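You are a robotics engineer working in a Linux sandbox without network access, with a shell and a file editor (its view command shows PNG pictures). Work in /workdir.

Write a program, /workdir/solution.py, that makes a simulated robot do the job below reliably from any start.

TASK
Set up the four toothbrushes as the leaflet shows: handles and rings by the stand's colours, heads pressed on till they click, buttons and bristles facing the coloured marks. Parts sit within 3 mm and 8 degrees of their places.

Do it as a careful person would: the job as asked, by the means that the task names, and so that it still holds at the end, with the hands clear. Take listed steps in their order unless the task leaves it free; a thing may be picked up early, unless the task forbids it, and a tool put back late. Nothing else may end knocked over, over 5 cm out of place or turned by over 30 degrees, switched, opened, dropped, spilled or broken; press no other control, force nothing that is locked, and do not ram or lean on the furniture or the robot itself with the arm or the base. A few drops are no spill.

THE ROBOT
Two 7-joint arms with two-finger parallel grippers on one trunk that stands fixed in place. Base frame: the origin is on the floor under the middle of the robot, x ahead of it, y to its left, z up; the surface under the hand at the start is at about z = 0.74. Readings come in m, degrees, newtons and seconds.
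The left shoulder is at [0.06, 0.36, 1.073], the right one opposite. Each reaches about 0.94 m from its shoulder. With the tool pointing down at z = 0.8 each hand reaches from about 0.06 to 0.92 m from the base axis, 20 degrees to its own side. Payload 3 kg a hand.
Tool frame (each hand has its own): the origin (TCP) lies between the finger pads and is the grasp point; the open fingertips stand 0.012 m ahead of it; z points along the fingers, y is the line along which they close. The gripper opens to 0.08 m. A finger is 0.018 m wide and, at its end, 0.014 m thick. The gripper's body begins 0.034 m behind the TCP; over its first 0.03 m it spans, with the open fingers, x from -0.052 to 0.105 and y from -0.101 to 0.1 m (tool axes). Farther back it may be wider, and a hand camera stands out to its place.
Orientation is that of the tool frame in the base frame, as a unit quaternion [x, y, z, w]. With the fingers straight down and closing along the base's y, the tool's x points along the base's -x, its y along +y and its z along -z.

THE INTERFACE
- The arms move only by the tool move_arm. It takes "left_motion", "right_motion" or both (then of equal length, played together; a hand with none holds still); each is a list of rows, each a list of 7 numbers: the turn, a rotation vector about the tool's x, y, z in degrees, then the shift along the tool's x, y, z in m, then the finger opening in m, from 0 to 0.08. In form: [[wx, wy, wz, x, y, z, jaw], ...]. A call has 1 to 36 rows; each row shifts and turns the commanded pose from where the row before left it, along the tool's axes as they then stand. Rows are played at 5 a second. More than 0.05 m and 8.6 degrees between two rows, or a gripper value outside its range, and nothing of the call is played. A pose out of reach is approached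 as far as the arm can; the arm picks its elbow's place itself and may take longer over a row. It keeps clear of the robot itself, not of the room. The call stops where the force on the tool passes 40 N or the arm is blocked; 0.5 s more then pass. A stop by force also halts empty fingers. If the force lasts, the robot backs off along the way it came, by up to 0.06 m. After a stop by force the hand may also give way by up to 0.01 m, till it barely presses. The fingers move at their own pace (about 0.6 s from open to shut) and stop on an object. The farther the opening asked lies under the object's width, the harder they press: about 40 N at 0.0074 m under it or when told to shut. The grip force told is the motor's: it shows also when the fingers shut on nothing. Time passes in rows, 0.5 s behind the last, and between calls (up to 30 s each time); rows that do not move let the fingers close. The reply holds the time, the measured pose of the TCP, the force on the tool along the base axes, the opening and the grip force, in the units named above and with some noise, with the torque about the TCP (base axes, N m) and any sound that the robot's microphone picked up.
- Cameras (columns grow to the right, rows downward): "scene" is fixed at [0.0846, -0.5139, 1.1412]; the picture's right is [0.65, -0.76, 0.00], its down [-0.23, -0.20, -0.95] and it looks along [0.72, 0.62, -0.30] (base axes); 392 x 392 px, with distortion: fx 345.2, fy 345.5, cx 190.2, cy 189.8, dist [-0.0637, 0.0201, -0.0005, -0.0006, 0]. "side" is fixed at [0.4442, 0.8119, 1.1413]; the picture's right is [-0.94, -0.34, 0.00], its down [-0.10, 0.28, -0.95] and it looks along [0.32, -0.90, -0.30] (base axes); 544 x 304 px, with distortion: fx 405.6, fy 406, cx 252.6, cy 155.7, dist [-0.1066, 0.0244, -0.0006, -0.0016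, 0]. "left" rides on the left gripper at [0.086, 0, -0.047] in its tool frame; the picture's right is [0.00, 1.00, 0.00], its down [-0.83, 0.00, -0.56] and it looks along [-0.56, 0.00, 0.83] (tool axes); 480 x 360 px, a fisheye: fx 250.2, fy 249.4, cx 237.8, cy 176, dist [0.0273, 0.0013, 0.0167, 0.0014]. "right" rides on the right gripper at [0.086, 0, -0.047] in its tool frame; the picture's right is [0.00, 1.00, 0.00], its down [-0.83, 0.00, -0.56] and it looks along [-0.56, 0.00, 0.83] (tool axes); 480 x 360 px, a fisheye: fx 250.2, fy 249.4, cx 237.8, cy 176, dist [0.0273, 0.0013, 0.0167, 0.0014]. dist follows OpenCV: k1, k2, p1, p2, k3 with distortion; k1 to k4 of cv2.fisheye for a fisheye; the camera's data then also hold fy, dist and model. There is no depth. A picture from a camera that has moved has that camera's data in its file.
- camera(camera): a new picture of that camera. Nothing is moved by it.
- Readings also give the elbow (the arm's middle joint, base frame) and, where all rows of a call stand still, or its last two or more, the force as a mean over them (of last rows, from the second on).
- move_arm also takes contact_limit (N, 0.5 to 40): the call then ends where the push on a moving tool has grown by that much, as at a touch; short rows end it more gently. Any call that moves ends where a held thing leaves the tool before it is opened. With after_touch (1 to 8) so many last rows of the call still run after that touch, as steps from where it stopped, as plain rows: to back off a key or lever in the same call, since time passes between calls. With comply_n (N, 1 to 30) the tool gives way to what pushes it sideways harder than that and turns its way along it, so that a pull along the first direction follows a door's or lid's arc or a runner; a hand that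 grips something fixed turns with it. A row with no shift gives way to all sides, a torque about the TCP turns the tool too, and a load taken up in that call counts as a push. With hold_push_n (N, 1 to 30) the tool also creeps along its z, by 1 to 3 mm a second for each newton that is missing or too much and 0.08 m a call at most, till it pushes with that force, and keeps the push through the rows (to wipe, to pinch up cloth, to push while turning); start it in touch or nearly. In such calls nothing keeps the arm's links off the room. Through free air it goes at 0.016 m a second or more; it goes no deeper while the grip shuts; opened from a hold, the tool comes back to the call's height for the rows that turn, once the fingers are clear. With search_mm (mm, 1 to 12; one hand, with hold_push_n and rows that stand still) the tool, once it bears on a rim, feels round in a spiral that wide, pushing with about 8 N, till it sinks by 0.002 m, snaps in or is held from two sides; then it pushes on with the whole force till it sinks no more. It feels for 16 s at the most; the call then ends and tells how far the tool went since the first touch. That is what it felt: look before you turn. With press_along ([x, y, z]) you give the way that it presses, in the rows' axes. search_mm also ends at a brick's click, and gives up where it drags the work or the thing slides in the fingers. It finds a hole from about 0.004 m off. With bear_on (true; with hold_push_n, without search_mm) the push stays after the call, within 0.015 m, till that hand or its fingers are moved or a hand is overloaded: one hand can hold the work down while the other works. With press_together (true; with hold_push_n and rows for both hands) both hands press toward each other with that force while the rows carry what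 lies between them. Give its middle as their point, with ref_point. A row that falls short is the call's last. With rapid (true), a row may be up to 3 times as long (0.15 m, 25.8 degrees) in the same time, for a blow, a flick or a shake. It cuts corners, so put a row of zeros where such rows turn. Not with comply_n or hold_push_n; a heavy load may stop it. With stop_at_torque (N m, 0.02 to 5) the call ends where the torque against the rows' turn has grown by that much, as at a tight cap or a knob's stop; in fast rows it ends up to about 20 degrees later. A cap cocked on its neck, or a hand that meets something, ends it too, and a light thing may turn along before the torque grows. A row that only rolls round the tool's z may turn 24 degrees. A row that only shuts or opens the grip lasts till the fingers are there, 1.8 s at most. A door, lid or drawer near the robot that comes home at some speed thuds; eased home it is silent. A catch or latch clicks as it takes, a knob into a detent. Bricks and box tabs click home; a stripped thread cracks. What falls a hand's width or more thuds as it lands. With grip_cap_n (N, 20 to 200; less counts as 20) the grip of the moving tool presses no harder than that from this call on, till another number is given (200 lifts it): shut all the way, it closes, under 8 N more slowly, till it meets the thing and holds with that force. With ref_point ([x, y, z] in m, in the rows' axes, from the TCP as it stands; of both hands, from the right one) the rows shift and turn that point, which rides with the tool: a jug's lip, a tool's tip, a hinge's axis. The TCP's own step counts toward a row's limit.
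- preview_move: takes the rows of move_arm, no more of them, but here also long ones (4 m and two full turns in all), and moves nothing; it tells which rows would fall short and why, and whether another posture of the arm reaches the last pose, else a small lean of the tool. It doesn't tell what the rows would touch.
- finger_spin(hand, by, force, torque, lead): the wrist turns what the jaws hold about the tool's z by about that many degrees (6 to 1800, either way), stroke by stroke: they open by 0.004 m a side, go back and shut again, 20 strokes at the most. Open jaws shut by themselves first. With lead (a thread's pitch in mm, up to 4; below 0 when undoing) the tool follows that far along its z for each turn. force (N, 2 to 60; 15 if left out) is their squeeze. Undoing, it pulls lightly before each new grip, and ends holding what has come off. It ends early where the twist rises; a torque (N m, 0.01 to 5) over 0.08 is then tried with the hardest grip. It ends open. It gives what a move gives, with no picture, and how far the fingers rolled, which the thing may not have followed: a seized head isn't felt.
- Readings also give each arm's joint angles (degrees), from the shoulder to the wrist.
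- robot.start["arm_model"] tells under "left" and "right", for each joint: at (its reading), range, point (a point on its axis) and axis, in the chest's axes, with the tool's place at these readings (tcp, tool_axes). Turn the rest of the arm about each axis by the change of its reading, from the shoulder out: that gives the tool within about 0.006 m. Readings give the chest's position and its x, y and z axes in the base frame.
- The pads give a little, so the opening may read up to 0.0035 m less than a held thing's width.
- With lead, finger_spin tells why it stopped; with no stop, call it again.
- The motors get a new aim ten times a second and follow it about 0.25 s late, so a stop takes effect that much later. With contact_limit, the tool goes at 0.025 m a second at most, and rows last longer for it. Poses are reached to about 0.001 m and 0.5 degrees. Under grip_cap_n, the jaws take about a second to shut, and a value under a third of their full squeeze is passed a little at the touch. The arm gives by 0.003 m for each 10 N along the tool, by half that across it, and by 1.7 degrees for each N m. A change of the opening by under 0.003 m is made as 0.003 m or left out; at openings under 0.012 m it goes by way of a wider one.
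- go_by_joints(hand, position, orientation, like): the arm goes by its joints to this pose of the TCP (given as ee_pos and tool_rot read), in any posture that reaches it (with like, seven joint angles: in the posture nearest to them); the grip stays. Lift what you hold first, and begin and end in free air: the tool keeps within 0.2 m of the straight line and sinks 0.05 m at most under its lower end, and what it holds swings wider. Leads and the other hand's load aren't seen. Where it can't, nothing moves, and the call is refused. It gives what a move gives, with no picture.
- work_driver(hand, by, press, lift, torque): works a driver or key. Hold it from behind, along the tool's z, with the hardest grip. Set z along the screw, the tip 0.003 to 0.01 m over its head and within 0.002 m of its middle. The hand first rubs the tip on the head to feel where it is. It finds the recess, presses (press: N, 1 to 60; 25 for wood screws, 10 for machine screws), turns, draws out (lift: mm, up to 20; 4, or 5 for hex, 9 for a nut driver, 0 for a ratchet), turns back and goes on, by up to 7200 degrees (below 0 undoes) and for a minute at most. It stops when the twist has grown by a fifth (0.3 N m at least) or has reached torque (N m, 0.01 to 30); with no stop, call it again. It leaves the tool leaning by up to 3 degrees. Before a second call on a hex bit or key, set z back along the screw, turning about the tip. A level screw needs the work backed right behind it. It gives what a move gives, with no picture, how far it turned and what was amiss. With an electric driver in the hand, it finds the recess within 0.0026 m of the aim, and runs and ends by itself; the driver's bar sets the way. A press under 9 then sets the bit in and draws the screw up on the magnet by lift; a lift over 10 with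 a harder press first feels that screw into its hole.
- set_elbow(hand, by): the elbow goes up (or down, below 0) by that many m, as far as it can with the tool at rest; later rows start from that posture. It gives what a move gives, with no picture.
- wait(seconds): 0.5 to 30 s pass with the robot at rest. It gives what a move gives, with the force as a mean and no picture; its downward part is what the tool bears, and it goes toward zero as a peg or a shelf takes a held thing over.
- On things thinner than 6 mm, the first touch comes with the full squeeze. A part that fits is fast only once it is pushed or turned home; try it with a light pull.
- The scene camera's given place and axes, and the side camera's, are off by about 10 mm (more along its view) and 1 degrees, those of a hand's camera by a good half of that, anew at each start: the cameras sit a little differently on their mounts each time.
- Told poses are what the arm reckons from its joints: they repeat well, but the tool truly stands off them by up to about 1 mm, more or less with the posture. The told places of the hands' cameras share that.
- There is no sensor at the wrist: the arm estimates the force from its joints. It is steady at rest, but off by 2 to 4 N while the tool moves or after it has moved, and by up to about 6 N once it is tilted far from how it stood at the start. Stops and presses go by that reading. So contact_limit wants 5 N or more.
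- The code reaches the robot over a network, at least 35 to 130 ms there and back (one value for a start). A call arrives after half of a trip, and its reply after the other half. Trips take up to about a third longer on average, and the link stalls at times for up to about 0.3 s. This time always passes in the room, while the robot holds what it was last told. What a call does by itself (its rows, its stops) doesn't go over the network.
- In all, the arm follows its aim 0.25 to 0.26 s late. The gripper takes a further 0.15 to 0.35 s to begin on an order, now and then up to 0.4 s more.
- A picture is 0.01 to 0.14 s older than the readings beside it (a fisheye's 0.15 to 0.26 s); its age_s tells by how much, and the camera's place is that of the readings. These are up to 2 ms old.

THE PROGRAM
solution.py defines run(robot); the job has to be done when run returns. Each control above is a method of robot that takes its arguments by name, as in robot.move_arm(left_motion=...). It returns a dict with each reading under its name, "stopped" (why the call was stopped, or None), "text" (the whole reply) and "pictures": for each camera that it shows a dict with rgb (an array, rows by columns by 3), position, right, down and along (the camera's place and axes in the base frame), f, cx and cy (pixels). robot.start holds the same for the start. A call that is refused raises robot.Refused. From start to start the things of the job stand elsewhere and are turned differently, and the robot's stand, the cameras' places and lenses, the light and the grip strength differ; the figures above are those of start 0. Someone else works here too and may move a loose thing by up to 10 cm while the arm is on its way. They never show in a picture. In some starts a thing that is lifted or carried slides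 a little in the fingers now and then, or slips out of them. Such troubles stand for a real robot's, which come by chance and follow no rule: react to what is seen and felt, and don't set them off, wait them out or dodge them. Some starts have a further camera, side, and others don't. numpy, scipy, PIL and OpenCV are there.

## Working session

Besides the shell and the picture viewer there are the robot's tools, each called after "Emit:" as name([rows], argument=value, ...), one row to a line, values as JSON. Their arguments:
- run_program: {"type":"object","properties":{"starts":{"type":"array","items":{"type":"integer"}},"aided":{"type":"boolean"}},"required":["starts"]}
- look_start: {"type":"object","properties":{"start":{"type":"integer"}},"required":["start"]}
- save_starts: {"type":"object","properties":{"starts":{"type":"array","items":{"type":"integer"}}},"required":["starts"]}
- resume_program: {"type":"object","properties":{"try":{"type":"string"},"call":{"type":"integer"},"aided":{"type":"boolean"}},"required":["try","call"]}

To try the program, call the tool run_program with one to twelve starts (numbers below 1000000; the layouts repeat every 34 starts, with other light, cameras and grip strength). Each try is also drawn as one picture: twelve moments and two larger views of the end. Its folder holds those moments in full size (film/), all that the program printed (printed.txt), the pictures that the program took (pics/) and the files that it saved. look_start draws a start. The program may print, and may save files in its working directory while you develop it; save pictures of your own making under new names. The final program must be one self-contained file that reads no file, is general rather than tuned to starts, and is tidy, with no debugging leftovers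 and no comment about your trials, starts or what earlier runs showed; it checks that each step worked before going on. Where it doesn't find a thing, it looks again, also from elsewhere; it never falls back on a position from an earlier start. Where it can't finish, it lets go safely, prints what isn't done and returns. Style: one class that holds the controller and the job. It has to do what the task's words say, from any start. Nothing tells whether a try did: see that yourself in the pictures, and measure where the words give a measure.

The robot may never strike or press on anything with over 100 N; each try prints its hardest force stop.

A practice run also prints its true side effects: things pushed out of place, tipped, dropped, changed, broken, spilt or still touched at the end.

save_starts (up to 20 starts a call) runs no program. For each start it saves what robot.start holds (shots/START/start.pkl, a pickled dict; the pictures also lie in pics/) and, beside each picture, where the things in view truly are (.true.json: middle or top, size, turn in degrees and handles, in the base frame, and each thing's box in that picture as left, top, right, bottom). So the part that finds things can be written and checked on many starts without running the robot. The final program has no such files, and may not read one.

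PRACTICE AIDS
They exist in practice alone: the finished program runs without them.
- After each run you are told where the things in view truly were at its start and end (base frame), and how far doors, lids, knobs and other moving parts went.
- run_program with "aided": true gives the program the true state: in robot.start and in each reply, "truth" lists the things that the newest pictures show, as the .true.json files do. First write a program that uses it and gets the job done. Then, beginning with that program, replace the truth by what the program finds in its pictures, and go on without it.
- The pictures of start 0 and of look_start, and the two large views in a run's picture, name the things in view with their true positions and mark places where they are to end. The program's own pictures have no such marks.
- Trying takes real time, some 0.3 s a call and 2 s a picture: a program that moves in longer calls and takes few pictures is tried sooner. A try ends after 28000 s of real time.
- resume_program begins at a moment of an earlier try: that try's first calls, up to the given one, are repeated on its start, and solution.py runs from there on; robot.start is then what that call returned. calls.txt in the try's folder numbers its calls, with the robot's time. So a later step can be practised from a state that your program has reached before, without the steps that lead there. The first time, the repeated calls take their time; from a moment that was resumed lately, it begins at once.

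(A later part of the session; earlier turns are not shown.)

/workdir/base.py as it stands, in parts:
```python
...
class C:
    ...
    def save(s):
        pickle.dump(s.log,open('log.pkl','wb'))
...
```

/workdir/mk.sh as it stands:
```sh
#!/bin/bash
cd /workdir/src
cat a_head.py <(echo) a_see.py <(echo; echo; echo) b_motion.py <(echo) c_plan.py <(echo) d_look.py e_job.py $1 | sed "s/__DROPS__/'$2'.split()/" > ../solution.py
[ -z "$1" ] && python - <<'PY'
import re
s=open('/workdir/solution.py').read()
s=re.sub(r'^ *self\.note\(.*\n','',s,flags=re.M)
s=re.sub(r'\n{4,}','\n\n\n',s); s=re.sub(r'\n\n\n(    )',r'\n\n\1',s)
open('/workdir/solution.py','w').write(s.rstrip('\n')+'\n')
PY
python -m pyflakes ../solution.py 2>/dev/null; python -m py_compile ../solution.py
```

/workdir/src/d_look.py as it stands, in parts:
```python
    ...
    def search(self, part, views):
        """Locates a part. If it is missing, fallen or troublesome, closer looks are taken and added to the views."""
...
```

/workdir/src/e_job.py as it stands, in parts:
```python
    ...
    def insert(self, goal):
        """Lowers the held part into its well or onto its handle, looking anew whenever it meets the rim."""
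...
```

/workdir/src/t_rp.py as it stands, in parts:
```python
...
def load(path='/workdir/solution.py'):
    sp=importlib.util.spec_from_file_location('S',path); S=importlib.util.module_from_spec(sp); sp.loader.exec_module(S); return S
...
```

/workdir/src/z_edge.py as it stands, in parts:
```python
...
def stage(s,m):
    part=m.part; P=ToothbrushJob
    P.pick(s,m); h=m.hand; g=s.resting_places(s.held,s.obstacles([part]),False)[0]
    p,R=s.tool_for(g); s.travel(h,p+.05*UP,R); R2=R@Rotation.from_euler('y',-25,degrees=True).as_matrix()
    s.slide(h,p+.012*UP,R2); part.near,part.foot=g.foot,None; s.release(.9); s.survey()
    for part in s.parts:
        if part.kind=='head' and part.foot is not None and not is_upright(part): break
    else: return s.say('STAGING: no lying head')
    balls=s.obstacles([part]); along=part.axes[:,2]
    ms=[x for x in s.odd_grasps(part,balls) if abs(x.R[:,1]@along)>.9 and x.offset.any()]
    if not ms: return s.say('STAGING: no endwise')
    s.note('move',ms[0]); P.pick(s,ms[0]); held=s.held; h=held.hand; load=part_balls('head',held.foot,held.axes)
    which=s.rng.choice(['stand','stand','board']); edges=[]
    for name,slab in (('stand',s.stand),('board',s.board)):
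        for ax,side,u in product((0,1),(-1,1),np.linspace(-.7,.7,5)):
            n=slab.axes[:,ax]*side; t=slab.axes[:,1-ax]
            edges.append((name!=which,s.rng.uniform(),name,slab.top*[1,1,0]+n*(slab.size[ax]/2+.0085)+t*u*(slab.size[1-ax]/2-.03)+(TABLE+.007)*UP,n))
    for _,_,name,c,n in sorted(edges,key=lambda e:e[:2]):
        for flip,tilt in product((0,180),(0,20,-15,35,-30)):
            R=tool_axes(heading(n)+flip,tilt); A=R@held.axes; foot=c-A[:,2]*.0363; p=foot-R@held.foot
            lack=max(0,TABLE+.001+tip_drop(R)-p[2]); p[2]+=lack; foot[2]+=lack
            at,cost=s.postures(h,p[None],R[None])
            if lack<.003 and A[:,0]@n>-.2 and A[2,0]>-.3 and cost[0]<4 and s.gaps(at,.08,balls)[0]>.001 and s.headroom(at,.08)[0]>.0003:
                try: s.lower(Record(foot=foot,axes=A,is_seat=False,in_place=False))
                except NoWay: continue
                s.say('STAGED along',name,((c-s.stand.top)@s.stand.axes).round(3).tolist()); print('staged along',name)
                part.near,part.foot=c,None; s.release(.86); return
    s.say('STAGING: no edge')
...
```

Emit:
run_program(starts=[1016,1017,1012,1015,1021], aided=true)

```text
start 1016: the program ran to its end; ended at 1782 s after 1174 calls; force stops 0; side effects: none; picture: runs/043_start1016/film.png
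truly, at the start (base frame, m): blue toothbrush handle middle [0.624, 0.157, 0.828], turned -95.0 degrees; blue marker ring middle [0.699, -0.246, 0.768], turned -122.0 degrees; green toothbrush handle middle [0.69, 0.289, 0.828], turned -163.0 degrees; green marker ring middle [0.751, -0.16, 0.768], turned -122.0 degrees; pink toothbrush handle middle [0.579, 0.3, 0.828], turned -101.0 degrees; pink marker ring middle [0.673, -0.288, 0.768], turned -122.0 degrees; orange toothbrush handle middle [0.875, 0.223, 0.828], turned -94.0 degrees; orange marker ring middle [0.725, -0.203, 0.768], turned -122.0 degrees; brush head middle [0.798, -0.188, 0.79], turned -142.0 degrees; brush head middle [0.771, -0.232, 0.79], turned -107.0 degrees; brush head middle [0.745, -0.274, 0.79], turned -122.0 degrees; brush head middle [0.719, -0.318, 0.79], turned -92.0 degrees; brush head board middle [0.736, -0.239, 0.754], turned -122.0 degrees; toothbrush charging stand middle [0.778, 0.05, 0.755], turned -90.0 degrees
truly, at the end (base frame, m): blue toothbrush handle middle [0.786, 0.137, 0.835], turned -91.0 degrees; blue marker ring middle [0.786, 0.138, 0.9], turned -116.0 degrees; green toothbrush handle middle [0.786, 0.079, 0.835], turned -91.0 degrees; green marker ring middle [0.786, 0.08, 0.9], turned -113.0 degrees; pink toothbrush handle middle [0.786, 0.02, 0.835], turned -89.0 degrees; pink marker ring middle [0.786, 0.02, 0.9], turned -116.0 degrees; orange toothbrush handle middle [0.787, -0.037, 0.835], turned -89.0 degrees; orange marker ring middle [0.787, -0.037, 0.9], turned -87.0 degrees; brush head middle [0.785, 0.137, 0.94], turned -90.0 degrees; brush head middle [0.784, 0.08, 0.94], turned -91.0 degrees; brush head middle [0.785, 0.02, 0.94], turned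 -89.0 degrees; brush head middle [0.785, -0.037, 0.94], turned -90.0 degrees
Looking again: the green handle has slipped out of the fingers.
Looking again: staged.
Looking again: the head for the pink handle is not where it was.
Looking again: the head for the pink handle is not where it was.
All four toothbrushes are set up.
moves 18 ['TROUBLE the green handle has slipped out of the fingers', 'TROUBLE staged', 'TROUBLE the head for the pink handle is not where it was', 'TROUBLE the head for the pink handle is not where it was']

start 1017: the program ran to its end; ended at 1512 s after 1015 calls; force stops 0; side effects: none; picture: runs/043_start1017/film.png
truly, at the start (base frame, m): blue toothbrush handle middle [0.745, 0.15, 0.828], turned -99.0 degrees; blue marker ring middle [0.673, -0.304, 0.768], turned -74.0 degrees; green toothbrush handle middle [0.747, 0.385, 0.828], turned -103.0 degrees; green marker ring middle [0.646, -0.208, 0.768], turned -74.0 degrees; pink toothbrush handle middle [0.811, 0.35, 0.828], turned -107.0 degrees; pink marker ring middle [0.687, -0.352, 0.768], turned -74.0 degrees; orange toothbrush handle middle [0.753, 0.235, 0.828], turned -128.0 degrees; orange marker ring middle [0.66, -0.256, 0.768], turned -74.0 degrees; brush head middle [0.699, -0.193, 0.79], turned -94.0 degrees; brush head middle [0.712, -0.242, 0.79], turned -59.0 degrees; brush head middle [0.726, -0.289, 0.79], turned -74.0 degrees; brush head middle [0.74, -0.338, 0.79], turned -44.0 degrees; brush head board middle [0.694, -0.273, 0.754], turned -74.0 degrees; toothbrush charging stand middle [0.828, 0.0, 0.755], turned -90.0 degrees
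truly, at the end (base frame, m): blue toothbrush handle middle [0.837, 0.087, 0.835], turned -92.0 degrees; blue marker ring middle [0.837, 0.086, 0.9], turned -100.0 degrees; green toothbrush handle middle [0.837, 0.028, 0.835], turned -90.0 degrees; green marker ring middle [0.837, 0.028, 0.9], turned -56.0 degrees; pink toothbrush handle middle [0.836, -0.029, 0.835], turned -89.0 degrees; pink marker ring middle [0.837, -0.029, 0.9], turned -73.0 degrees; orange toothbrush handle middle [0.836, -0.087, 0.835], turned -88.0 degrees; orange marker ring middle [0.836, -0.087, 0.9], turned -74.0 degrees; brush head middle [0.835, 0.087, 0.94], turned -90.0 degrees; brush head middle [0.834, -0.028, 0.94], turned -91.0 degrees; brush head middle [0.835, 0.028, 0.94], turned -92.0 degrees; brush head middle [0.834, -0.087, 0.94], turned -91.0 degrees
Looking again: staged.
Looking again: the head for the green handle is not where it was.
All four toothbrushes are set up.
moves 17 ['TROUBLE staged', 'TROUBLE the head for the green handle is not where it was']

start 1012: the program ran to its end; ended at 1507 s after 1049 calls; force stops 0; side effects: none; picture: runs/043_start1012/film.png
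truly, at the start (base frame, m): blue toothbrush handle middle [0.742, 0.226, 0.828], turned -71.0 degrees; blue marker ring middle [0.66, -0.297, 0.768], turned -77.0 degrees; green toothbrush handle middle [0.695, 0.3, 0.828], turned -144.0 degrees; green marker ring middle [0.638, -0.2, 0.768], turned -77.0 degrees; pink toothbrush handle middle [0.689, 0.417, 0.828], turned -58.0 degrees; pink marker ring middle [0.67, -0.346, 0.768], turned -77.0 degrees; orange toothbrush handle middle [0.814, 0.294, 0.828], turned -77.0 degrees; orange marker ring middle [0.649, -0.249, 0.768], turned -77.0 degrees; brush head middle [0.691, -0.187, 0.79], turned -97.0 degrees; brush head middle [0.702, -0.237, 0.79], turned -62.0 degrees; brush head middle [0.713, -0.286, 0.79], turned -77.0 degrees; brush head middle [0.724, -0.335, 0.79], turned -47.0 degrees; brush head board middle [0.682, -0.267, 0.754], turned -77.0 degrees; toothbrush charging stand middle [0.778, 0.05, 0.755], turned -90.0 degrees
truly, at the end (base frame, m): blue toothbrush handle middle [0.786, 0.137, 0.835], turned -91.0 degrees; blue marker ring middle [0.787, 0.138, 0.9], turned -101.0 degrees; green toothbrush handle middle [0.786, 0.078, 0.835], turned -90.0 degrees; green marker ring middle [0.786, 0.078, 0.9], turned -52.0 degrees; pink toothbrush handle middle [0.787, 0.021, 0.835], turned -87.0 degrees; pink marker ring middle [0.787, 0.021, 0.9], turned -73.0 degrees; orange toothbrush handle middle [0.787, -0.037, 0.835], turned -87.0 degrees; orange marker ring middle [0.787, -0.037, 0.9], turned -79.0 degrees; brush head middle [0.785, 0.137, 0.94], turned -90.0 degrees; brush head middle [0.784, 0.078, 0.94], turned -90.0 degrees; brush head middle [0.785, 0.021, 0.94], turned -90.0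 degrees; brush head middle [0.785, -0.037, 0.94], turned -88.0 degrees
Looking again: staged.
Looking again: the head for the blue handle is not where it was.
All four toothbrushes are set up.
moves 16 ['TROUBLE staged', 'TROUBLE the head for the blue handle is not where it was']

start 1015: the program ran to its end; ended at 1355 s after 940 calls; force stops 0; side effects: none; picture: runs/043_start1015/film.png
truly, at the start (base frame, m): blue toothbrush handle middle [0.662, 0.214, 0.828], turned -87.0 degrees; blue marker ring middle [0.763, -0.34, 0.768], turned -114.0 degrees; green toothbrush handle middle [0.92, 0.265, 0.828], turned -127.0 degrees; green marker ring middle [0.804, -0.249, 0.768], turned -114.0 degrees; pink toothbrush handle middle [0.719, 0.188, 0.828], turned -113.0 degrees; pink marker ring middle [0.743, -0.386, 0.768], turned -114.0 degrees; orange toothbrush handle middle [0.816, 0.138, 0.828], turned -127.0 degrees; orange marker ring middle [0.784, -0.295, 0.768], turned -114.0 degrees; brush head middle [0.854, -0.271, 0.79], turned -134.0 degrees; brush head middle [0.833, -0.317, 0.79], turned -99.0 degrees; brush head middle [0.813, -0.363, 0.79], turned -114.0 degrees; brush head middle [0.792, -0.409, 0.79], turned -84.0 degrees; toothbrush charging stand middle [0.778, -0.05, 0.755], turned -90.0 degrees
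truly, at the end (base frame, m): blue toothbrush handle middle [0.786, 0.037, 0.835], turned -91.0 degrees; blue marker ring middle [0.786, 0.036, 0.9], turned -88.0 degrees; green toothbrush handle middle [0.786, -0.021, 0.835], turned -92.0 degrees; green marker ring middle [0.786, -0.02, 0.9], turned -33.0 degrees; pink toothbrush handle middle [0.787, -0.08, 0.835], turned -89.0 degrees; pink marker ring middle [0.786, -0.08, 0.9], turned -119.0 degrees; orange toothbrush handle middle [0.787, -0.137, 0.835], turned -90.0 degrees; orange marker ring middle [0.787, -0.137, 0.9], turned -90.0 degrees; brush head middle [0.784, 0.037, 0.94], turned -89.0 degrees; brush head middle [0.785, -0.02, 0.94], turned -92.0 degrees; brush head middle [0.785, -0.08, 0.94], turned -91.0 degrees; brush head middle [0.785, -0.137, 0.94], turned -91.0 degrees
Looking again: staged.
Looking again: the head for the green handle is not where it was.
All four toothbrushes are set up.
moves 15 ['TROUBLE staged', 'TROUBLE the head for the green handle is not where it was']

start 1021: the program ran to its end; ended at 1993 s after 1331 calls; force stops 0; side effects: none; picture: runs/043_start1021/film.png
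truly, at the start (base frame, m): blue toothbrush handle middle [0.793, 0.245, 0.828], turned -66.0 degrees; blue marker ring middle [0.629, -0.364, 0.768], turned -97.0 degrees; green toothbrush handle middle [0.91, 0.197, 0.828], turned -139.0 degrees; green marker ring middle [0.642, -0.264, 0.768], turned -97.0 degrees; pink toothbrush handle middle [0.676, 0.294, 0.828], turned -65.0 degrees; pink marker ring middle [0.623, -0.413, 0.768], turned -97.0 degrees; orange toothbrush handle middle [0.777, 0.158, 0.828], turned -112.0 degrees; orange marker ring middle [0.636, -0.314, 0.768], turned -97.0 degrees; brush head middle [0.696, -0.271, 0.79], turned -117.0 degrees; brush head middle [0.689, -0.321, 0.79], turned -82.0 degrees; brush head middle [0.683, -0.37, 0.79], turned -97.0 degrees; brush head middle [0.677, -0.421, 0.79], turned -67.0 degrees; brush head board middle [0.66, -0.342, 0.754], turned -97.0 degrees; toothbrush charging stand middle [0.778, -0.05, 0.755], turned -90.0 degrees
truly, at the end (base frame, m): blue toothbrush handle middle [0.786, 0.037, 0.835], turned -92.0 degrees; blue marker ring middle [0.786, 0.037, 0.9], turned -86.0 degrees; green toothbrush handle middle [0.787, -0.021, 0.835], turned -90.0 degrees; green marker ring middle [0.787, -0.021, 0.9], turned -83.0 degrees; pink toothbrush handle middle [0.786, -0.079, 0.835], turned -92.0 degrees; pink marker ring middle [0.786, -0.078, 0.9], turned -92.0 degrees; orange toothbrush handle middle [0.787, -0.138, 0.835], turned -89.0 degrees; orange marker ring middle [0.786, -0.137, 0.9], turned -90.0 degrees; brush head middle [0.784, 0.037, 0.94], turned -90.0 degrees; brush head middle [0.785, -0.021, 0.94], turned -91.0 degrees; brush head middle [0.784, -0.079, 0.94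], turned -91.0 degrees; brush head middle [0.785, -0.138, 0.94], turned -91.0 degrees; brush head board middle [0.66, -0.342, 0.754], turned -97.0 degrees
Looking again: staged.
Looking again: the head for the blue handle is not where it was.
All four toothbrushes are set up.
moves 19 ['TROUBLE staged', 'TROUBLE the head for the blue handle is not where it was']
```

```bash
cd /workdir; for s in 1016 1017 1012 1015 1021; do echo == $s; grep -v 'locate\|button\|SURVEY\|INSPECT' runs/043_start$s/dev.txt | grep -B3 -A1 'STAG\|not where' | cut -c1-130; done
```

```text
== 1016
 987   145 examine sup 0.81 d [-0.5 0.3 0.0] rot  err [-0.3 0.4 0.3] yaw-0 
 988    shut z 0.8055 F [1.1 0.8 4.6] w 0.0081 q [34 46 -27 110 -8 5 -128]
 991   146 hold sup 0.80 d [0.1 -0.3 0.8] rot [-0.4 0.3 -0.7] err [-0.1 0.3 0.6] yaw+0 
1078 STAGING: no lying head
1078 TROUBLE staged
1158 MOVE pink head left tilt 20 az -51 h 0.0510 turn 97 seat  [0.674 -0.003 0.74]
1172   167 examine sup 0.47 d [5.9 1.1 0.0] rot [0.0 0.0 -3.2] err [21.1 -8.4 29.3] yaw+94 TILT 90 
1172 TROUBLE the head for the pink handle is not where it was
1268 MOVE pink head left tilt -15 az 169 h 0.0350 RESCUE open 0.024 cost 1.0 up -0.00 [0.623 0.014 0.746]
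1294   181 examine sup 0.03 d [-0.6 -0.9 0.1] rot [-1.1 0.5 1.2] err [37.9 -59.9 -1.0] yaw-72 TILT 94 
1294 TROUBLE the head for the pink handle is not where it was
1394 MOVE pink head left tilt -15 az -28 h 0.0490 RESCUE open 0.020 cost 1.6 up -0.02 [0.588 0.085 0.748]
== 1017
 733   106 examine sup 0.73 d [0.2 -0.4 0.0] rot [0.0 0.0 -1.4] err [0.1 0.4 0.3] yaw-1 
 736    shut z 0.8049 F [-0.4 -2.1 -1.1] w 0.0085 q [-46 60 52 104 -54 31 -199]
 738   107 hold sup 0.72 d [-0.9 0.8 0.2] rot [1.1 1.1 0.2] err [-0.5 0.5 0.5] yaw+1 TILT 1 
 829 STAGING: no lying head
 829 TROUBLE staged
--
 962   135 examine sup 0.78 d [-0.0 0.3 0.0] rot [0.0 0.0 0.9] err [0.2 0.3 0.3] yaw+2 
 962 MOVE green head left tilt 30 az 25 h 0.0510 turn -75 spare  [0.714 0.04 0.74]
 975   136 examine sup 0.47 d [8.1 -5.2 0.0] rot [0.0 0.0 5.1] err [19.0 21.4 29.3] yaw-92 TILT 90 
 975 TROUBLE the head for the green handle is not where it was
1072 MOVE green head left tilt -15 az 42 h 0.0490 RESCUE open 0.020 cost 2.2 up 0.00 [0.676 -0.011 0.748]
== 1012
 718   111 examine sup 0.66 d [-0.8 0.2 0.0] rot [0.0 0.0 -1.3] err [-0.9 0.0 0.3] yaw-1 
 720    shut z 0.8039 F [0.2 1.2 3.8] w 0.0088 q [44 64 -4 69 -1 18 -170]
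 723   112 hold sup 0.72 d [1.1 0.0 0.2] rot [0.9 -1.1 0.1] err [-0.0 0.3 0.5] yaw+0 TILT 1 
 808 STAGING: no lying head
 808 TROUBLE staged
 888 MOVE blue head left tilt 30 az -21 h 0.0510 turn 2 seat  [0.682 -0.029 0.74]
 904   133 examine sup 0.47 d [5.2 0.0 0.0] rot [0.0 0.0 -4.1] err [29.7 -7.0 29.3] yaw+3 TILT 94 
 906   134 examine sup 0.43 d [-6.2 3.1 0.0] rot [0.0 0.0 1.4] err [23.5 -3.9 29.3] yaw+5 TILT 94 
 906 TROUBLE the head for the blue handle is not where it was
1004 MOVE blue head right tilt -15 az 170 h 0.0350 RESCUE open 0.024 cost 1.0 up -0.06 [0.621 -0.015 0.748]
== 1015
 706   110 examine sup 0.70 d [0.1 0.3 0.0] rot [0.0 0.0 0.9] err [0.1 -0.8 0.3] yaw+0 
 708    shut z 0.8047 F [-0.1 1.1 -1.7] w 0.0082 q [10 53 -8 91 1 7 -169]
 710   111 hold sup 0.79 d [0.1 0.9 0.1] rot [1.1 -0.1 -0.1] err [0.0 -0.9 0.4] yaw+0 TILT 1 
 796 STAGING: no lying head
 796 TROUBLE staged
 868 MOVE green head left tilt 20 az 61 h 0.0510 turn -122 seat  [0.676 0.017 0.74]
 884   132 examine sup 0.39 d [-4.1 -1.7 0.0] rot [0.0 0.0 -3.0] err [12.2 6.0 29.3] yaw+115 TILT 94 
 887   133 examine sup 0.28 d [-0.3 1.2 0.0] rot [0.0 0.0 3.7] err [12.0 7.2 29.3] yaw+119 TILT 94 
 887 TROUBLE the head for the green handle is not where it was
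 977 MOVE green head left tilt -15 az -177 h 0.0350 RESCUE open 0.024 cost 1.0 up -0.02 [0.624 0.005 0.748]
== 1021
 720   110 examine sup 0.70 d [-0.3 0.0 0.0] rot  err [-0.5 -0.4 0.3] yaw-0 
 722    shut z 0.8051 F [-0.2 0.8 1.3] w 0.0082 q [41 42 -32 121 -1 -1 -134]
 725   111 hold sup 0.73 d [-0.0 -0.4 -0.0] rot [-0.6 0.1 0.2] err [0.1 -0.2 0.3] yaw-0 
 812 STAGING: no lying head
 812 TROUBLE staged
 890 MOVE blue head left tilt 30 az -34 h 0.0510 turn 13 seat  [0.685 0.012 0.74]
 906   132 examine sup 0.44 d [6.4 0.3 0.0] rot  err [26.0 -1.6 29.3] yaw+178 TILT 90 
 906 TROUBLE the head for the blue handle is not where it was
1008 MOVE blue head left tilt -15 az 171 h 0.0350 RESCUE open 0.024 cost 1.0 up 0.01 [0.628 0.019 0.747]
```

```bash
cd /workdir; python - <<'E'
import glob,re,pickle,numpy as np,collections
D=collections.defaultdict(list)
for f in sorted(glob.glob('runs/0[34]*/dev.txt'))[-40:]:
    last={}
    for l in open(f):
        if 'SURVEY' in l: break
        m=re.search(r'locate (\w+) (\w+) \d+ ([\d.]+)',l)
        if m: k=m.group(1,2); last[k]=max(last.get(k,0),float(m.group(3)))
    for k,v in last.items(): D[k[1]].append(v)
for k,v in D.items(): print(k,len(v),np.percentile(v,[0,2,5,10,25,50]).round(2))
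for s in (1016,1017,1012,1015,1021):
    L=open(f'runs/043_start{s}/dev.txt').read().split('STAGING')[0].split('\n')
    print(s,[l[10:75] for l in L[-8:] if 'head' in l][-2:])
import sys; sys.path.insert(0,'.')
L=pickle.load(open('runs/043_start1016/log.pkl','rb'))
for i in range(166,186):
    e=L[i]; print(i,e['now']['time_s'],e['cam'],np.round(e['now'][e['cam']+'_ee_pos'],3),[np.round(t['centre'],3).tolist() for t in e['truth'] or [] if t['name']=='brush head' and t['tilt']>45])
E
```

```text
handle 148 [0.61 0.64 0.65 0.69 0.72 0.75]
ring 148 [0.57 0.63 0.66 0.68 0.72 0.76]
head 148 [0.62 0.65 0.66 0.69 0.74 0.77]
1016 [' locate pink head 3 0.00', ' locate pink head 48 0.59 [0.681 -0.0 0.74] sup 0.59 hd 180 up 1.']
1017 [' locate pink head 3 0.00', ' locate pink head 48 0.54 [0.714 0.04 0.74] sup 0.54 hd -53 up 1.']
1012 [' locate blue head 3 0.00', ' locate blue head 48 0.57 [0.671 -0.029 0.74] sup 0.57 hd 62 up 1']
1015 [' locate green head 3 0.00', ' locate green head 48 0.49 [0.676 0.017 0.74] sup 0.49 hd -61 up ']
1021 [' locate blue head 3 0.00', ' locate blue head 48 0.55 [0.676 0.011 0.74] sup 0.55 hd 72 up 1.']
166 1158.2 right [ 0.739 -0.239  0.924] [[0.659, 0.008, 0.747]]
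167 1172.4 left [0.633 0.048 0.843] [[0.659, 0.008, 0.747]]
168 1186.0 left [0.55 0.42 1.1 ] [[0.659, 0.008, 0.747]]
169 1190.0 left [0.55  0.101 1.1  ] [[0.659, 0.008, 0.747]]
170 1197.7 left [0.72 0.33 1.08] [[0.659, 0.008, 0.747]]
171 1205.8 right [ 0.55 -0.42  1.1 ] [[0.659, 0.008, 0.747]]
172 1209.0 right [ 0.55 -0.1   1.1 ] [[0.659, 0.008, 0.747]]
173 1215.9 right [ 0.72 -0.33  1.08] [[0.659, 0.008, 0.747]]
174 1225.9 left [0.709 0.09  1.038] [[0.659, 0.008, 0.747]]
175 1229.7 left [0.705 0.016 1.038] [[0.659, 0.008, 0.747]]
176 1242.9 right [ 0.669 -0.245  0.907] [[0.659, 0.008, 0.747]]
177 1246.5 right [ 0.739 -0.239  0.924] [[0.659, 0.008, 0.747]]
178 1256.8 right [ 0.653 -0.028  0.896] [[0.659, 0.008, 0.747]]
179 1262.8 right [ 0.607 -0.009  0.893] [[0.659, 0.008, 0.747]]
180 1268.2 right [ 0.677 -0.004  0.91 ] [[0.659, 0.008, 0.747]]
181 1293.8 left [0.658 0.007 0.805] [[0.621, 0.068, 0.747]]
182 1304.9 left [0.55  0.419 1.1  ] [[0.621, 0.068, 0.747]]
183 1308.9 left [0.55  0.101 1.1  ] [[0.621, 0.068, 0.747]]
184 1316.5 left [0.72  0.331 1.08 ] [[0.621, 0.068, 0.747]]
185 1325.5 right [ 0.55 -0.42  1.1 ] [[0.621, 0.068, 0.747]]
```

```bash
cd /workdir; python - <<'E'
import pickle,numpy as np
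L=pickle.load(open('runs/043_start1016/log.pkl','rb'))
for i in (180,181): print([(np.round(t['centre'],4).tolist(),t['yaw'],t['tilt'],t.get('size')) for t in L[i]['truth'] if t['name']=='brush head' and t['tilt']>45])
E
sed -i 's/part.near,part.foot=g.foot,None; s.release(.9)/part.near,part.foot,part.setbacks=g.foot,None,1; s.release(.9)/' src/z_edge.py; ./mk.sh "z_dev.py z_edge.py" ""
```

```text
[([0.659, 0.008, 0.747], 76.0, 90, [0.014, 0.017, 0.073])]
[([0.621, 0.068, 0.747], -118.0, 94, [0.014, 0.017, 0.073])]
```

Emit:
run_program(starts=[1013,1014,1018,1020,1022], aided=true)

```text
start 1013: the program ran to its end; ended at 1325 s after 942 calls; force stops 0; side effects: none; picture: runs/044_start1013/film.png
truly, at the start (base frame, m): blue toothbrush handle middle [0.785, 0.208, 0.828], turned -98.0 degrees; blue marker ring middle [0.661, -0.242, 0.768], turned -96.0 degrees; green toothbrush handle middle [0.864, 0.343, 0.828], turned -162.0 degrees; green marker ring middle [0.672, -0.143, 0.768], turned -96.0 degrees; pink toothbrush handle middle [0.71, 0.232, 0.828], turned -56.0 degrees; pink marker ring middle [0.656, -0.292, 0.768], turned -96.0 degrees; orange toothbrush handle middle [0.79, 0.266, 0.828], turned -115.0 degrees; orange marker ring middle [0.666, -0.193, 0.768], turned -96.0 degrees; brush head middle [0.726, -0.148, 0.79], turned -116.0 degrees; brush head middle [0.72, -0.199, 0.79], turned -81.0 degrees; brush head middle [0.715, -0.248, 0.79], turned -96.0 degrees; brush head middle [0.71, -0.299, 0.79], turned -66.0 degrees; brush head board middle [0.691, -0.221, 0.754], turned -96.0 degrees
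truly, at the end (base frame, m): blue toothbrush handle middle [0.837, 0.087, 0.835], turned -89.0 degrees; blue marker ring middle [0.837, 0.086, 0.9], turned -96.0 degrees; green toothbrush handle middle [0.836, 0.029, 0.835], turned -92.0 degrees; green marker ring middle [0.836, 0.03, 0.9], turned -61.0 degrees; pink toothbrush handle middle [0.837, -0.029, 0.835], turned -90.0 degrees; pink marker ring middle [0.837, -0.03, 0.9], turned -96.0 degrees; orange toothbrush handle middle [0.835, -0.087, 0.835], turned -89.0 degrees; orange marker ring middle [0.835, -0.087, 0.9], turned -60.0 degrees; brush head middle [0.835, 0.087, 0.94], turned -90.0 degrees; brush head middle [0.835, -0.029, 0.94], turned -89.0 degrees; brush head middle [0.834, -0.087, 0.94], turned -90.0 degrees; brush head middle [0.835, 0.029, 0.94], turned -91.0 degrees
Looking again: staged.
Looking again: the head for the green handle has slipped out of the fingers.
All four toothbrushes are set up.
moves 16 ['TROUBLE staged', 'TROUBLE the head for the green handle has slipped out of the fing']

start 1014: the program ran to its end; ended at 1268 s after 933 calls; force stops 0; side effects: none; picture: runs/044_start1014/film.png
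truly, at the start (base frame, m): blue toothbrush handle middle [0.722, 0.168, 0.828], turned -89.0 degrees; blue marker ring middle [0.62, -0.259, 0.768], turned -126.0 degrees; green toothbrush handle middle [0.88, 0.298, 0.828], turned -159.0 degrees; green marker ring middle [0.679, -0.179, 0.768], turned -126.0 degrees; pink toothbrush handle middle [0.702, 0.282, 0.828], turned -88.0 degrees; pink marker ring middle [0.59, -0.3, 0.768], turned -126.0 degrees; orange toothbrush handle middle [0.811, 0.176, 0.828], turned -85.0 degrees; orange marker ring middle [0.649, -0.219, 0.768], turned -126.0 degrees; brush head middle [0.723, -0.21, 0.79], turned -146.0 degrees; brush head middle [0.693, -0.252, 0.79], turned -111.0 degrees; brush head middle [0.663, -0.291, 0.79], turned -126.0 degrees; brush head middle [0.634, -0.333, 0.79], turned -96.0 degrees; brush head board middle [0.657, -0.256, 0.754], turned -126.0 degrees; toothbrush charging stand middle [0.778, 0.0, 0.755], turned -90.0 degrees
truly, at the end (base frame, m): blue toothbrush handle middle [0.787, 0.086, 0.835], turned -91.0 degrees; blue marker ring middle [0.787, 0.087, 0.9], turned -115.0 degrees; green toothbrush handle middle [0.787, 0.029, 0.835], turned -91.0 degrees; green marker ring middle [0.787, 0.029, 0.9], turned -106.0 degrees; pink toothbrush handle middle [0.787, -0.029, 0.835], turned -88.0 degrees; pink marker ring middle [0.787, -0.029, 0.9], turned -96.0 degrees; orange toothbrush handle middle [0.787, -0.087, 0.835], turned -87.0 degrees; orange marker ring middle [0.787, -0.087, 0.9], turned -78.0 degrees; brush head middle [0.785, 0.029, 0.94], turned -92.0 degrees; brush head middle [0.785, 0.086, 0.94], turned -91.0 degrees; brush head middle [0.785, -0.029, 0.94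], turned -91.0 degrees; brush head middle [0.785, -0.087, 0.94], turned -91.0 degrees
Looking again: staged.
Looking again: the head for the blue handle is not where it was.
All four toothbrushes are set up.
moves 16 ['TROUBLE staged', 'TROUBLE the head for the blue handle is not where it was']

start 1018: the program ran to its end; ended at 1530 s after 1000 calls; force stops 0; side effects: none; picture: runs/044_start1018/film.png
truly, at the start (base frame, m): blue toothbrush handle middle [0.627, 0.24, 0.828], turned -73.0 degrees; blue marker ring middle [0.614, -0.352, 0.768], turned -82.0 degrees; green toothbrush handle middle [0.864, 0.355, 0.828], turned -144.0 degrees; green marker ring middle [0.599, -0.253, 0.768], turned -82.0 degrees; pink toothbrush handle middle [0.588, 0.302, 0.828], turned -51.0 degrees; pink marker ring middle [0.621, -0.402, 0.768], turned -82.0 degrees; orange toothbrush handle middle [0.768, 0.269, 0.828], turned -92.0 degrees; orange marker ring middle [0.607, -0.303, 0.768], turned -82.0 degrees; brush head middle [0.653, -0.245, 0.79], turned -102.0 degrees; brush head middle [0.66, -0.295, 0.79], turned -67.0 degrees; brush head middle [0.668, -0.344, 0.79], turned -82.0 degrees; brush head middle [0.675, -0.395, 0.79], turned -52.0 degrees; brush head board middle [0.638, -0.323, 0.754], turned -82.0 degrees; toothbrush charging stand middle [0.778, 0.0, 0.755], turned -90.0 degrees
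truly, at the end (base frame, m): blue toothbrush handle middle [0.787, 0.087, 0.835], turned -92.0 degrees; blue marker ring middle [0.787, 0.088, 0.9], turned -83.0 degrees; green toothbrush handle middle [0.786, 0.029, 0.835], turned -93.0 degrees; green marker ring middle [0.786, 0.03, 0.9], turned -62.0 degrees; pink toothbrush handle middle [0.787, -0.029, 0.835], turned -91.0 degrees; pink marker ring middle [0.787, -0.029, 0.9], turned -76.0 degrees; orange toothbrush handle middle [0.787, -0.087, 0.835], turned -89.0 degrees; orange marker ring middle [0.786, -0.086, 0.9], turned -83.0 degrees; brush head middle [0.785, 0.087, 0.94], turned -89.0 degrees; brush head middle [0.784, 0.029, 0.94], turned -91.0 degrees; brush head middle [0.727, 0.065, 0.747], turned 3.0 degrees; brush head middle [0.785, -0.087, 0.94], turned -88.0 degrees; brush head board middle [0.638, -0.323, 0.754], turned -82.0 degrees
staged along stand
Looking again: staged.
Looking again: the head for the pink handle is not to be seen or not to be reached.
Looking again: the head for the pink handle is not to be seen or not to be reached.
Looking again: the head for the pink handle is not to be seen or not to be reached.
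Looking again: the head for the pink handle is not to be seen or not to be reached.
Looking again: the head for the pink handle is not to be seen or not to be reached.
Not done: head for the pink handle.
moves 12 ['TROUBLE staged', 'TROUBLE the head for the pink handle is not to be seen or not to ', 'TROUBLE the head for the pink handle is not to be seen or not to ', 'TROUBLE the head for the pink handle is not to be seen or not to ', 'TROUBLE the head for the pink handle is not to be seen or not to ', 'TROUBLE the head for the pink handle is not to be seen or not to ']

start 1020: the program ran to its end; ended at 1531 s after 1052 calls; force stops 0; side effects: none; picture: runs/044_start1020/film.png
truly, at the start (base frame, m): blue toothbrush handle middle [0.681, 0.164, 0.828], turned -33.0 degrees; blue marker ring middle [0.695, -0.275, 0.768], turned -100.0 degrees; green toothbrush handle middle [0.697, 0.306, 0.828], turned -131.0 degrees; green marker ring middle [0.714, -0.176, 0.768], turned -100.0 degrees; pink toothbrush handle middle [0.753, 0.385, 0.828], turned -74.0 degrees; pink marker ring middle [0.686, -0.324, 0.768], turned -100.0 degrees; orange toothbrush handle middle [0.753, 0.312, 0.828], turned -130.0 degrees; orange marker ring middle [0.704, -0.226, 0.768], turned -100.0 degrees; brush head middle [0.767, -0.186, 0.79], turned -120.0 degrees; brush head middle [0.758, -0.236, 0.79], turned -85.0 degrees; brush head middle [0.749, -0.284, 0.79], turned -100.0 degrees; brush head middle [0.74, -0.335, 0.79], turned -70.0 degrees; brush head board middle [0.728, -0.255, 0.754], turned -100.0 degrees; toothbrush charging stand middle [0.778, 0.05, 0.755], turned -90.0 degrees
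truly, at the end (base frame, m): blue toothbrush handle middle [0.787, 0.137, 0.835], turned -90.0 degrees; blue marker ring middle [0.787, 0.137, 0.9], turned -81.0 degrees; green toothbrush handle middle [0.787, 0.079, 0.835], turned -91.0 degrees; green marker ring middle [0.787, 0.079, 0.9], turned -87.0 degrees; pink toothbrush handle middle [0.787, 0.021, 0.835], turned -89.0 degrees; pink marker ring middle [0.787, 0.021, 0.9], turned -95.0 degrees; orange toothbrush handle middle [0.786, -0.036, 0.835], turned -91.0 degrees; orange marker ring middle [0.786, -0.037, 0.9], turned -69.0 degrees; brush head middle [0.785, 0.137, 0.94], turned -91.0 degrees; brush head middle [0.785, 0.079, 0.94], turned -92.0 degrees; brush head middle [0.785, 0.021, 0.94], turned -91.0 degrees; brush head middle [0.784, -0.036, 0.94], turned -91.0 degrees
Looking again: staged.
All four toothbrushes are set up.
moves 16 ['TROUBLE staged']

start 1022: the program ran to its end; ended at 1610 s after 1050 calls; force stops 0; side effects: none; picture: runs/044_start1022/film.png
truly, at the start (base frame, m): blue toothbrush handle middle [0.601, 0.293, 0.828], turned -86.0 degrees; blue marker ring middle [0.619, -0.157, 0.768], turned -70.0 degrees; green toothbrush handle middle [0.732, 0.491, 0.828], turned -112.0 degrees; green marker ring middle [0.585, -0.063, 0.768], turned -70.0 degrees; pink toothbrush handle middle [0.633, 0.434, 0.828], turned -68.0 degrees; pink marker ring middle [0.636, -0.204, 0.768], turned -70.0 degrees; orange toothbrush handle middle [0.666, 0.267, 0.828], turned -127.0 degrees; orange marker ring middle [0.602, -0.11, 0.768], turned -70.0 degrees; brush head middle [0.635, -0.044, 0.79], turned -90.0 degrees; brush head middle [0.653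, -0.092, 0.79], turned -55.0 degrees; brush head middle [0.67, -0.138, 0.79], turned -70.0 degrees; brush head middle [0.688, -0.186, 0.79], turned -40.0 degrees; brush head board middle [0.637, -0.124, 0.754], turned -70.0 degrees
truly, at the end (base frame, m): blue toothbrush handle middle [0.786, 0.187, 0.835], turned -89.0 degrees; blue marker ring middle [0.786, 0.187, 0.9], turned -85.0 degrees; green toothbrush handle middle [0.787, 0.129, 0.835], turned -89.0 degrees; green marker ring middle [0.786, 0.129, 0.9], turned -64.0 degrees; pink toothbrush handle middle [0.786, 0.071, 0.835], turned -90.0 degrees; pink marker ring middle [0.787, 0.071, 0.9], turned -85.0 degrees; orange toothbrush handle middle [0.786, 0.014, 0.835], turned -90.0 degrees; orange marker ring middle [0.786, 0.014, 0.9], turned -70.0 degrees; brush head middle [0.785, 0.187, 0.94], turned -90.0 degrees; brush head middle [0.785, 0.129, 0.94], turned -89.0 degrees; brush head middle [0.733, 0.164, 0.747], turned -1.0 degrees; brush head middle [0.784, 0.014, 0.94], turned -90.0 degrees
staged along stand
Looking again: staged.
Looking again: the head for the pink handle is not to be seen or not to be reached.
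Looking again: the head for the pink handle is not to be seen or not to be reached.
Looking again: the head for the pink handle is not to be seen or not to be reached.
Looking again: the head for the pink handle is not to be seen or not to be reached.
Looking again: the head for the pink handle is not to be seen or not to be reached.
Not done: head for the pink handle.
moves 12 ['TROUBLE staged', 'TROUBLE the head for the pink handle is not to be seen or not to ', 'TROUBLE the head for the pink handle is not to be seen or not to ', 'TROUBLE the head for the pink handle is not to be seen or not to ', 'TROUBLE the head for the pink handle is not to be seen or not to ', 'TROUBLE the head for the pink handle is not to be seen or not to ']
```

```bash
cd /workdir; for s in 1013 1014 1020; do echo == $s; grep -v 'locate\|button\|SURVEY\|INSPECT' runs/044_start$s/dev.txt | grep -B2 -A1 'STAG\|not where\|slipped' | cut -c1-130; done; for s in 1018 1022; do echo == $s; grep -v 'button\|SURVEY\|INSPECT' runs/044_start$s/dev.txt | grep -A200 'STAGED' | grep 'STAG\|pink head\|TROUBLE' | head -12 | cut -c1-130; done
python - <<'E'
import pickle,numpy as np,cv2
from PIL import Image
W=Image.new('RGB',(1440,720))
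for r,s in enumerate((1018,1022)):
    L=pickle.load(open(f'runs/044_start{s}/log.pkl','rb')); k=0
    t=[t for e in L[-30:] for t in e['truth'] or [] if t['name']=='brush head' and t['tilt']>45][-1]; c=np.array(t['centre'])
    C=sorted(range(len(L)-60,len(L)),key=lambda i:np.linalg.norm(L[i]['pic']['position']-c))
    seen=[]
    for i in C:
        p=np.array(L[i]['pic']['position'])
        if all(np.linalg.norm(p-q)>.02 for q in seen) and k<3:
            seen.append(p); W.paste(Image.fromarray(cv2.imdecode(L[i]['pic']['png'],1)),(480*k,360*r)); k+=1
W.save('vedge.png')
E
```

```text
== 1013
 834    shut z 0.7536 F [-0.9 -1.5 1.3] w 0.0717 q [27 60 2 72 -2 48 -85]
 836   126 hold sup 0.78 d [0.6 0.0 0.0] rot [0.9 -0.4 -0.2] err [0.7 -0.0 -0.3] yaw-89 TILT 90 
 836 STAGING: no edge
 836 TROUBLE staged
 836   setdown [0.679 0.021 0.747] up 0.01 cost 0.4
 848 TROUBLE the head for the green handle has slipped out of the fingers
 940 MOVE green head left tilt 50 az -144 h 0.0350 RESCUE open 0.036 cost 2.6 up -0.01 [0.613 0.083 0.746]
== 1014
 728    shut z 0.7526 F [0.2 -0.8 0.4] w 0.0715 q [29 50 1 92 -1 37 -24]
 731   119 hold sup 0.89 d [0.2 -0.5 0.5] rot [-0.8 -0.2 0.0] err [-0.3 -0.0 0.2] yaw-92 TILT 90 
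 731 STAGING: no edge
 731 TROUBLE staged
--
 835 MOVE blue head right tilt 50 az -64 h 0.0350 RESCUE open 0.036 cost 2.9 up 0.01 [0.629 0.016 0.746]
 856   135 examine sup 0.13 d [-1.2 -1.6 -0.2] rot [-0.1 0.6 1.1] err [-43.0 -65.1 -1.1] yaw-100 TILT 90 
 856 TROUBLE the head for the blue handle is not where it was
 949 MOVE blue head left tilt -30 az 105 h 0.0350 RESCUE open 0.024 cost 1.5 up 0.01 [0.683 0.081 0.747]
== 1020
 668    shut z 0.8054 F [-0.2 1.5 0.2] w 0.0087 q [37 81 2 41 -8 18 -172]
 671   102 hold sup 0.90 d [-0.5 -0.5 0.5] rot [-0.7 0.8 1.3] err [0.4 -0.2 -0.0] yaw-0 TILT 1 
 780 STAGING: no endwise
 780 TROUBLE staged
== 1018
 895 STAGED along stand [0.046 -0.064 -0.023]
 899 TROUBLE staged
 975   140 locate pink head 3 0.00
 975   140 locate pink head 48 0.00
1004   143 locate pink head 3 0.00
1004   143 locate pink head 36 0.38 [0.723 0.044 0.74] sup 0.38 hd 178 up 1.00
1004   143 locate pink head 42 0.80 [0.729 0.101 0.746] sup 0.80 hd 180 up 0.01
1004 TROUBLE the head for the pink handle is not to be seen or not to be reached
1083   153 locate pink head 4 0.00
1083   153 locate pink head 48 0.00
1111   156 locate pink head 3 0.00
1111   156 locate pink head 36 0.35 [0.722 0.053 0.74] sup 0.35 hd 177 up 1.00
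== 1022
 904 STAGED along stand [0.046 -0.064 -0.023]
 908 TROUBLE staged
 978   140 locate pink head 3 0.00
 978   140 locate pink head 48 0.00
1001   143 locate pink head 3 0.00
1001   143 locate pink head 12 0.41 [0.734 0.194 0.74] sup 0.44 hd -127 up 1.00
1001   143 locate pink head 14 0.82 [0.733 0.128 0.751] sup 0.82 hd 12 up -0.07
1001 TROUBLE the head for the pink handle is not to be seen or not to be reached
1076   153 locate pink head 4 0.00
1076   153 locate pink head 36 0.00
1103   156 locate pink head 3 0.00
1103   156 locate pink head 12 0.43 [0.735 0.176 0.74] sup 0.43 hd 153 up 1.00
```

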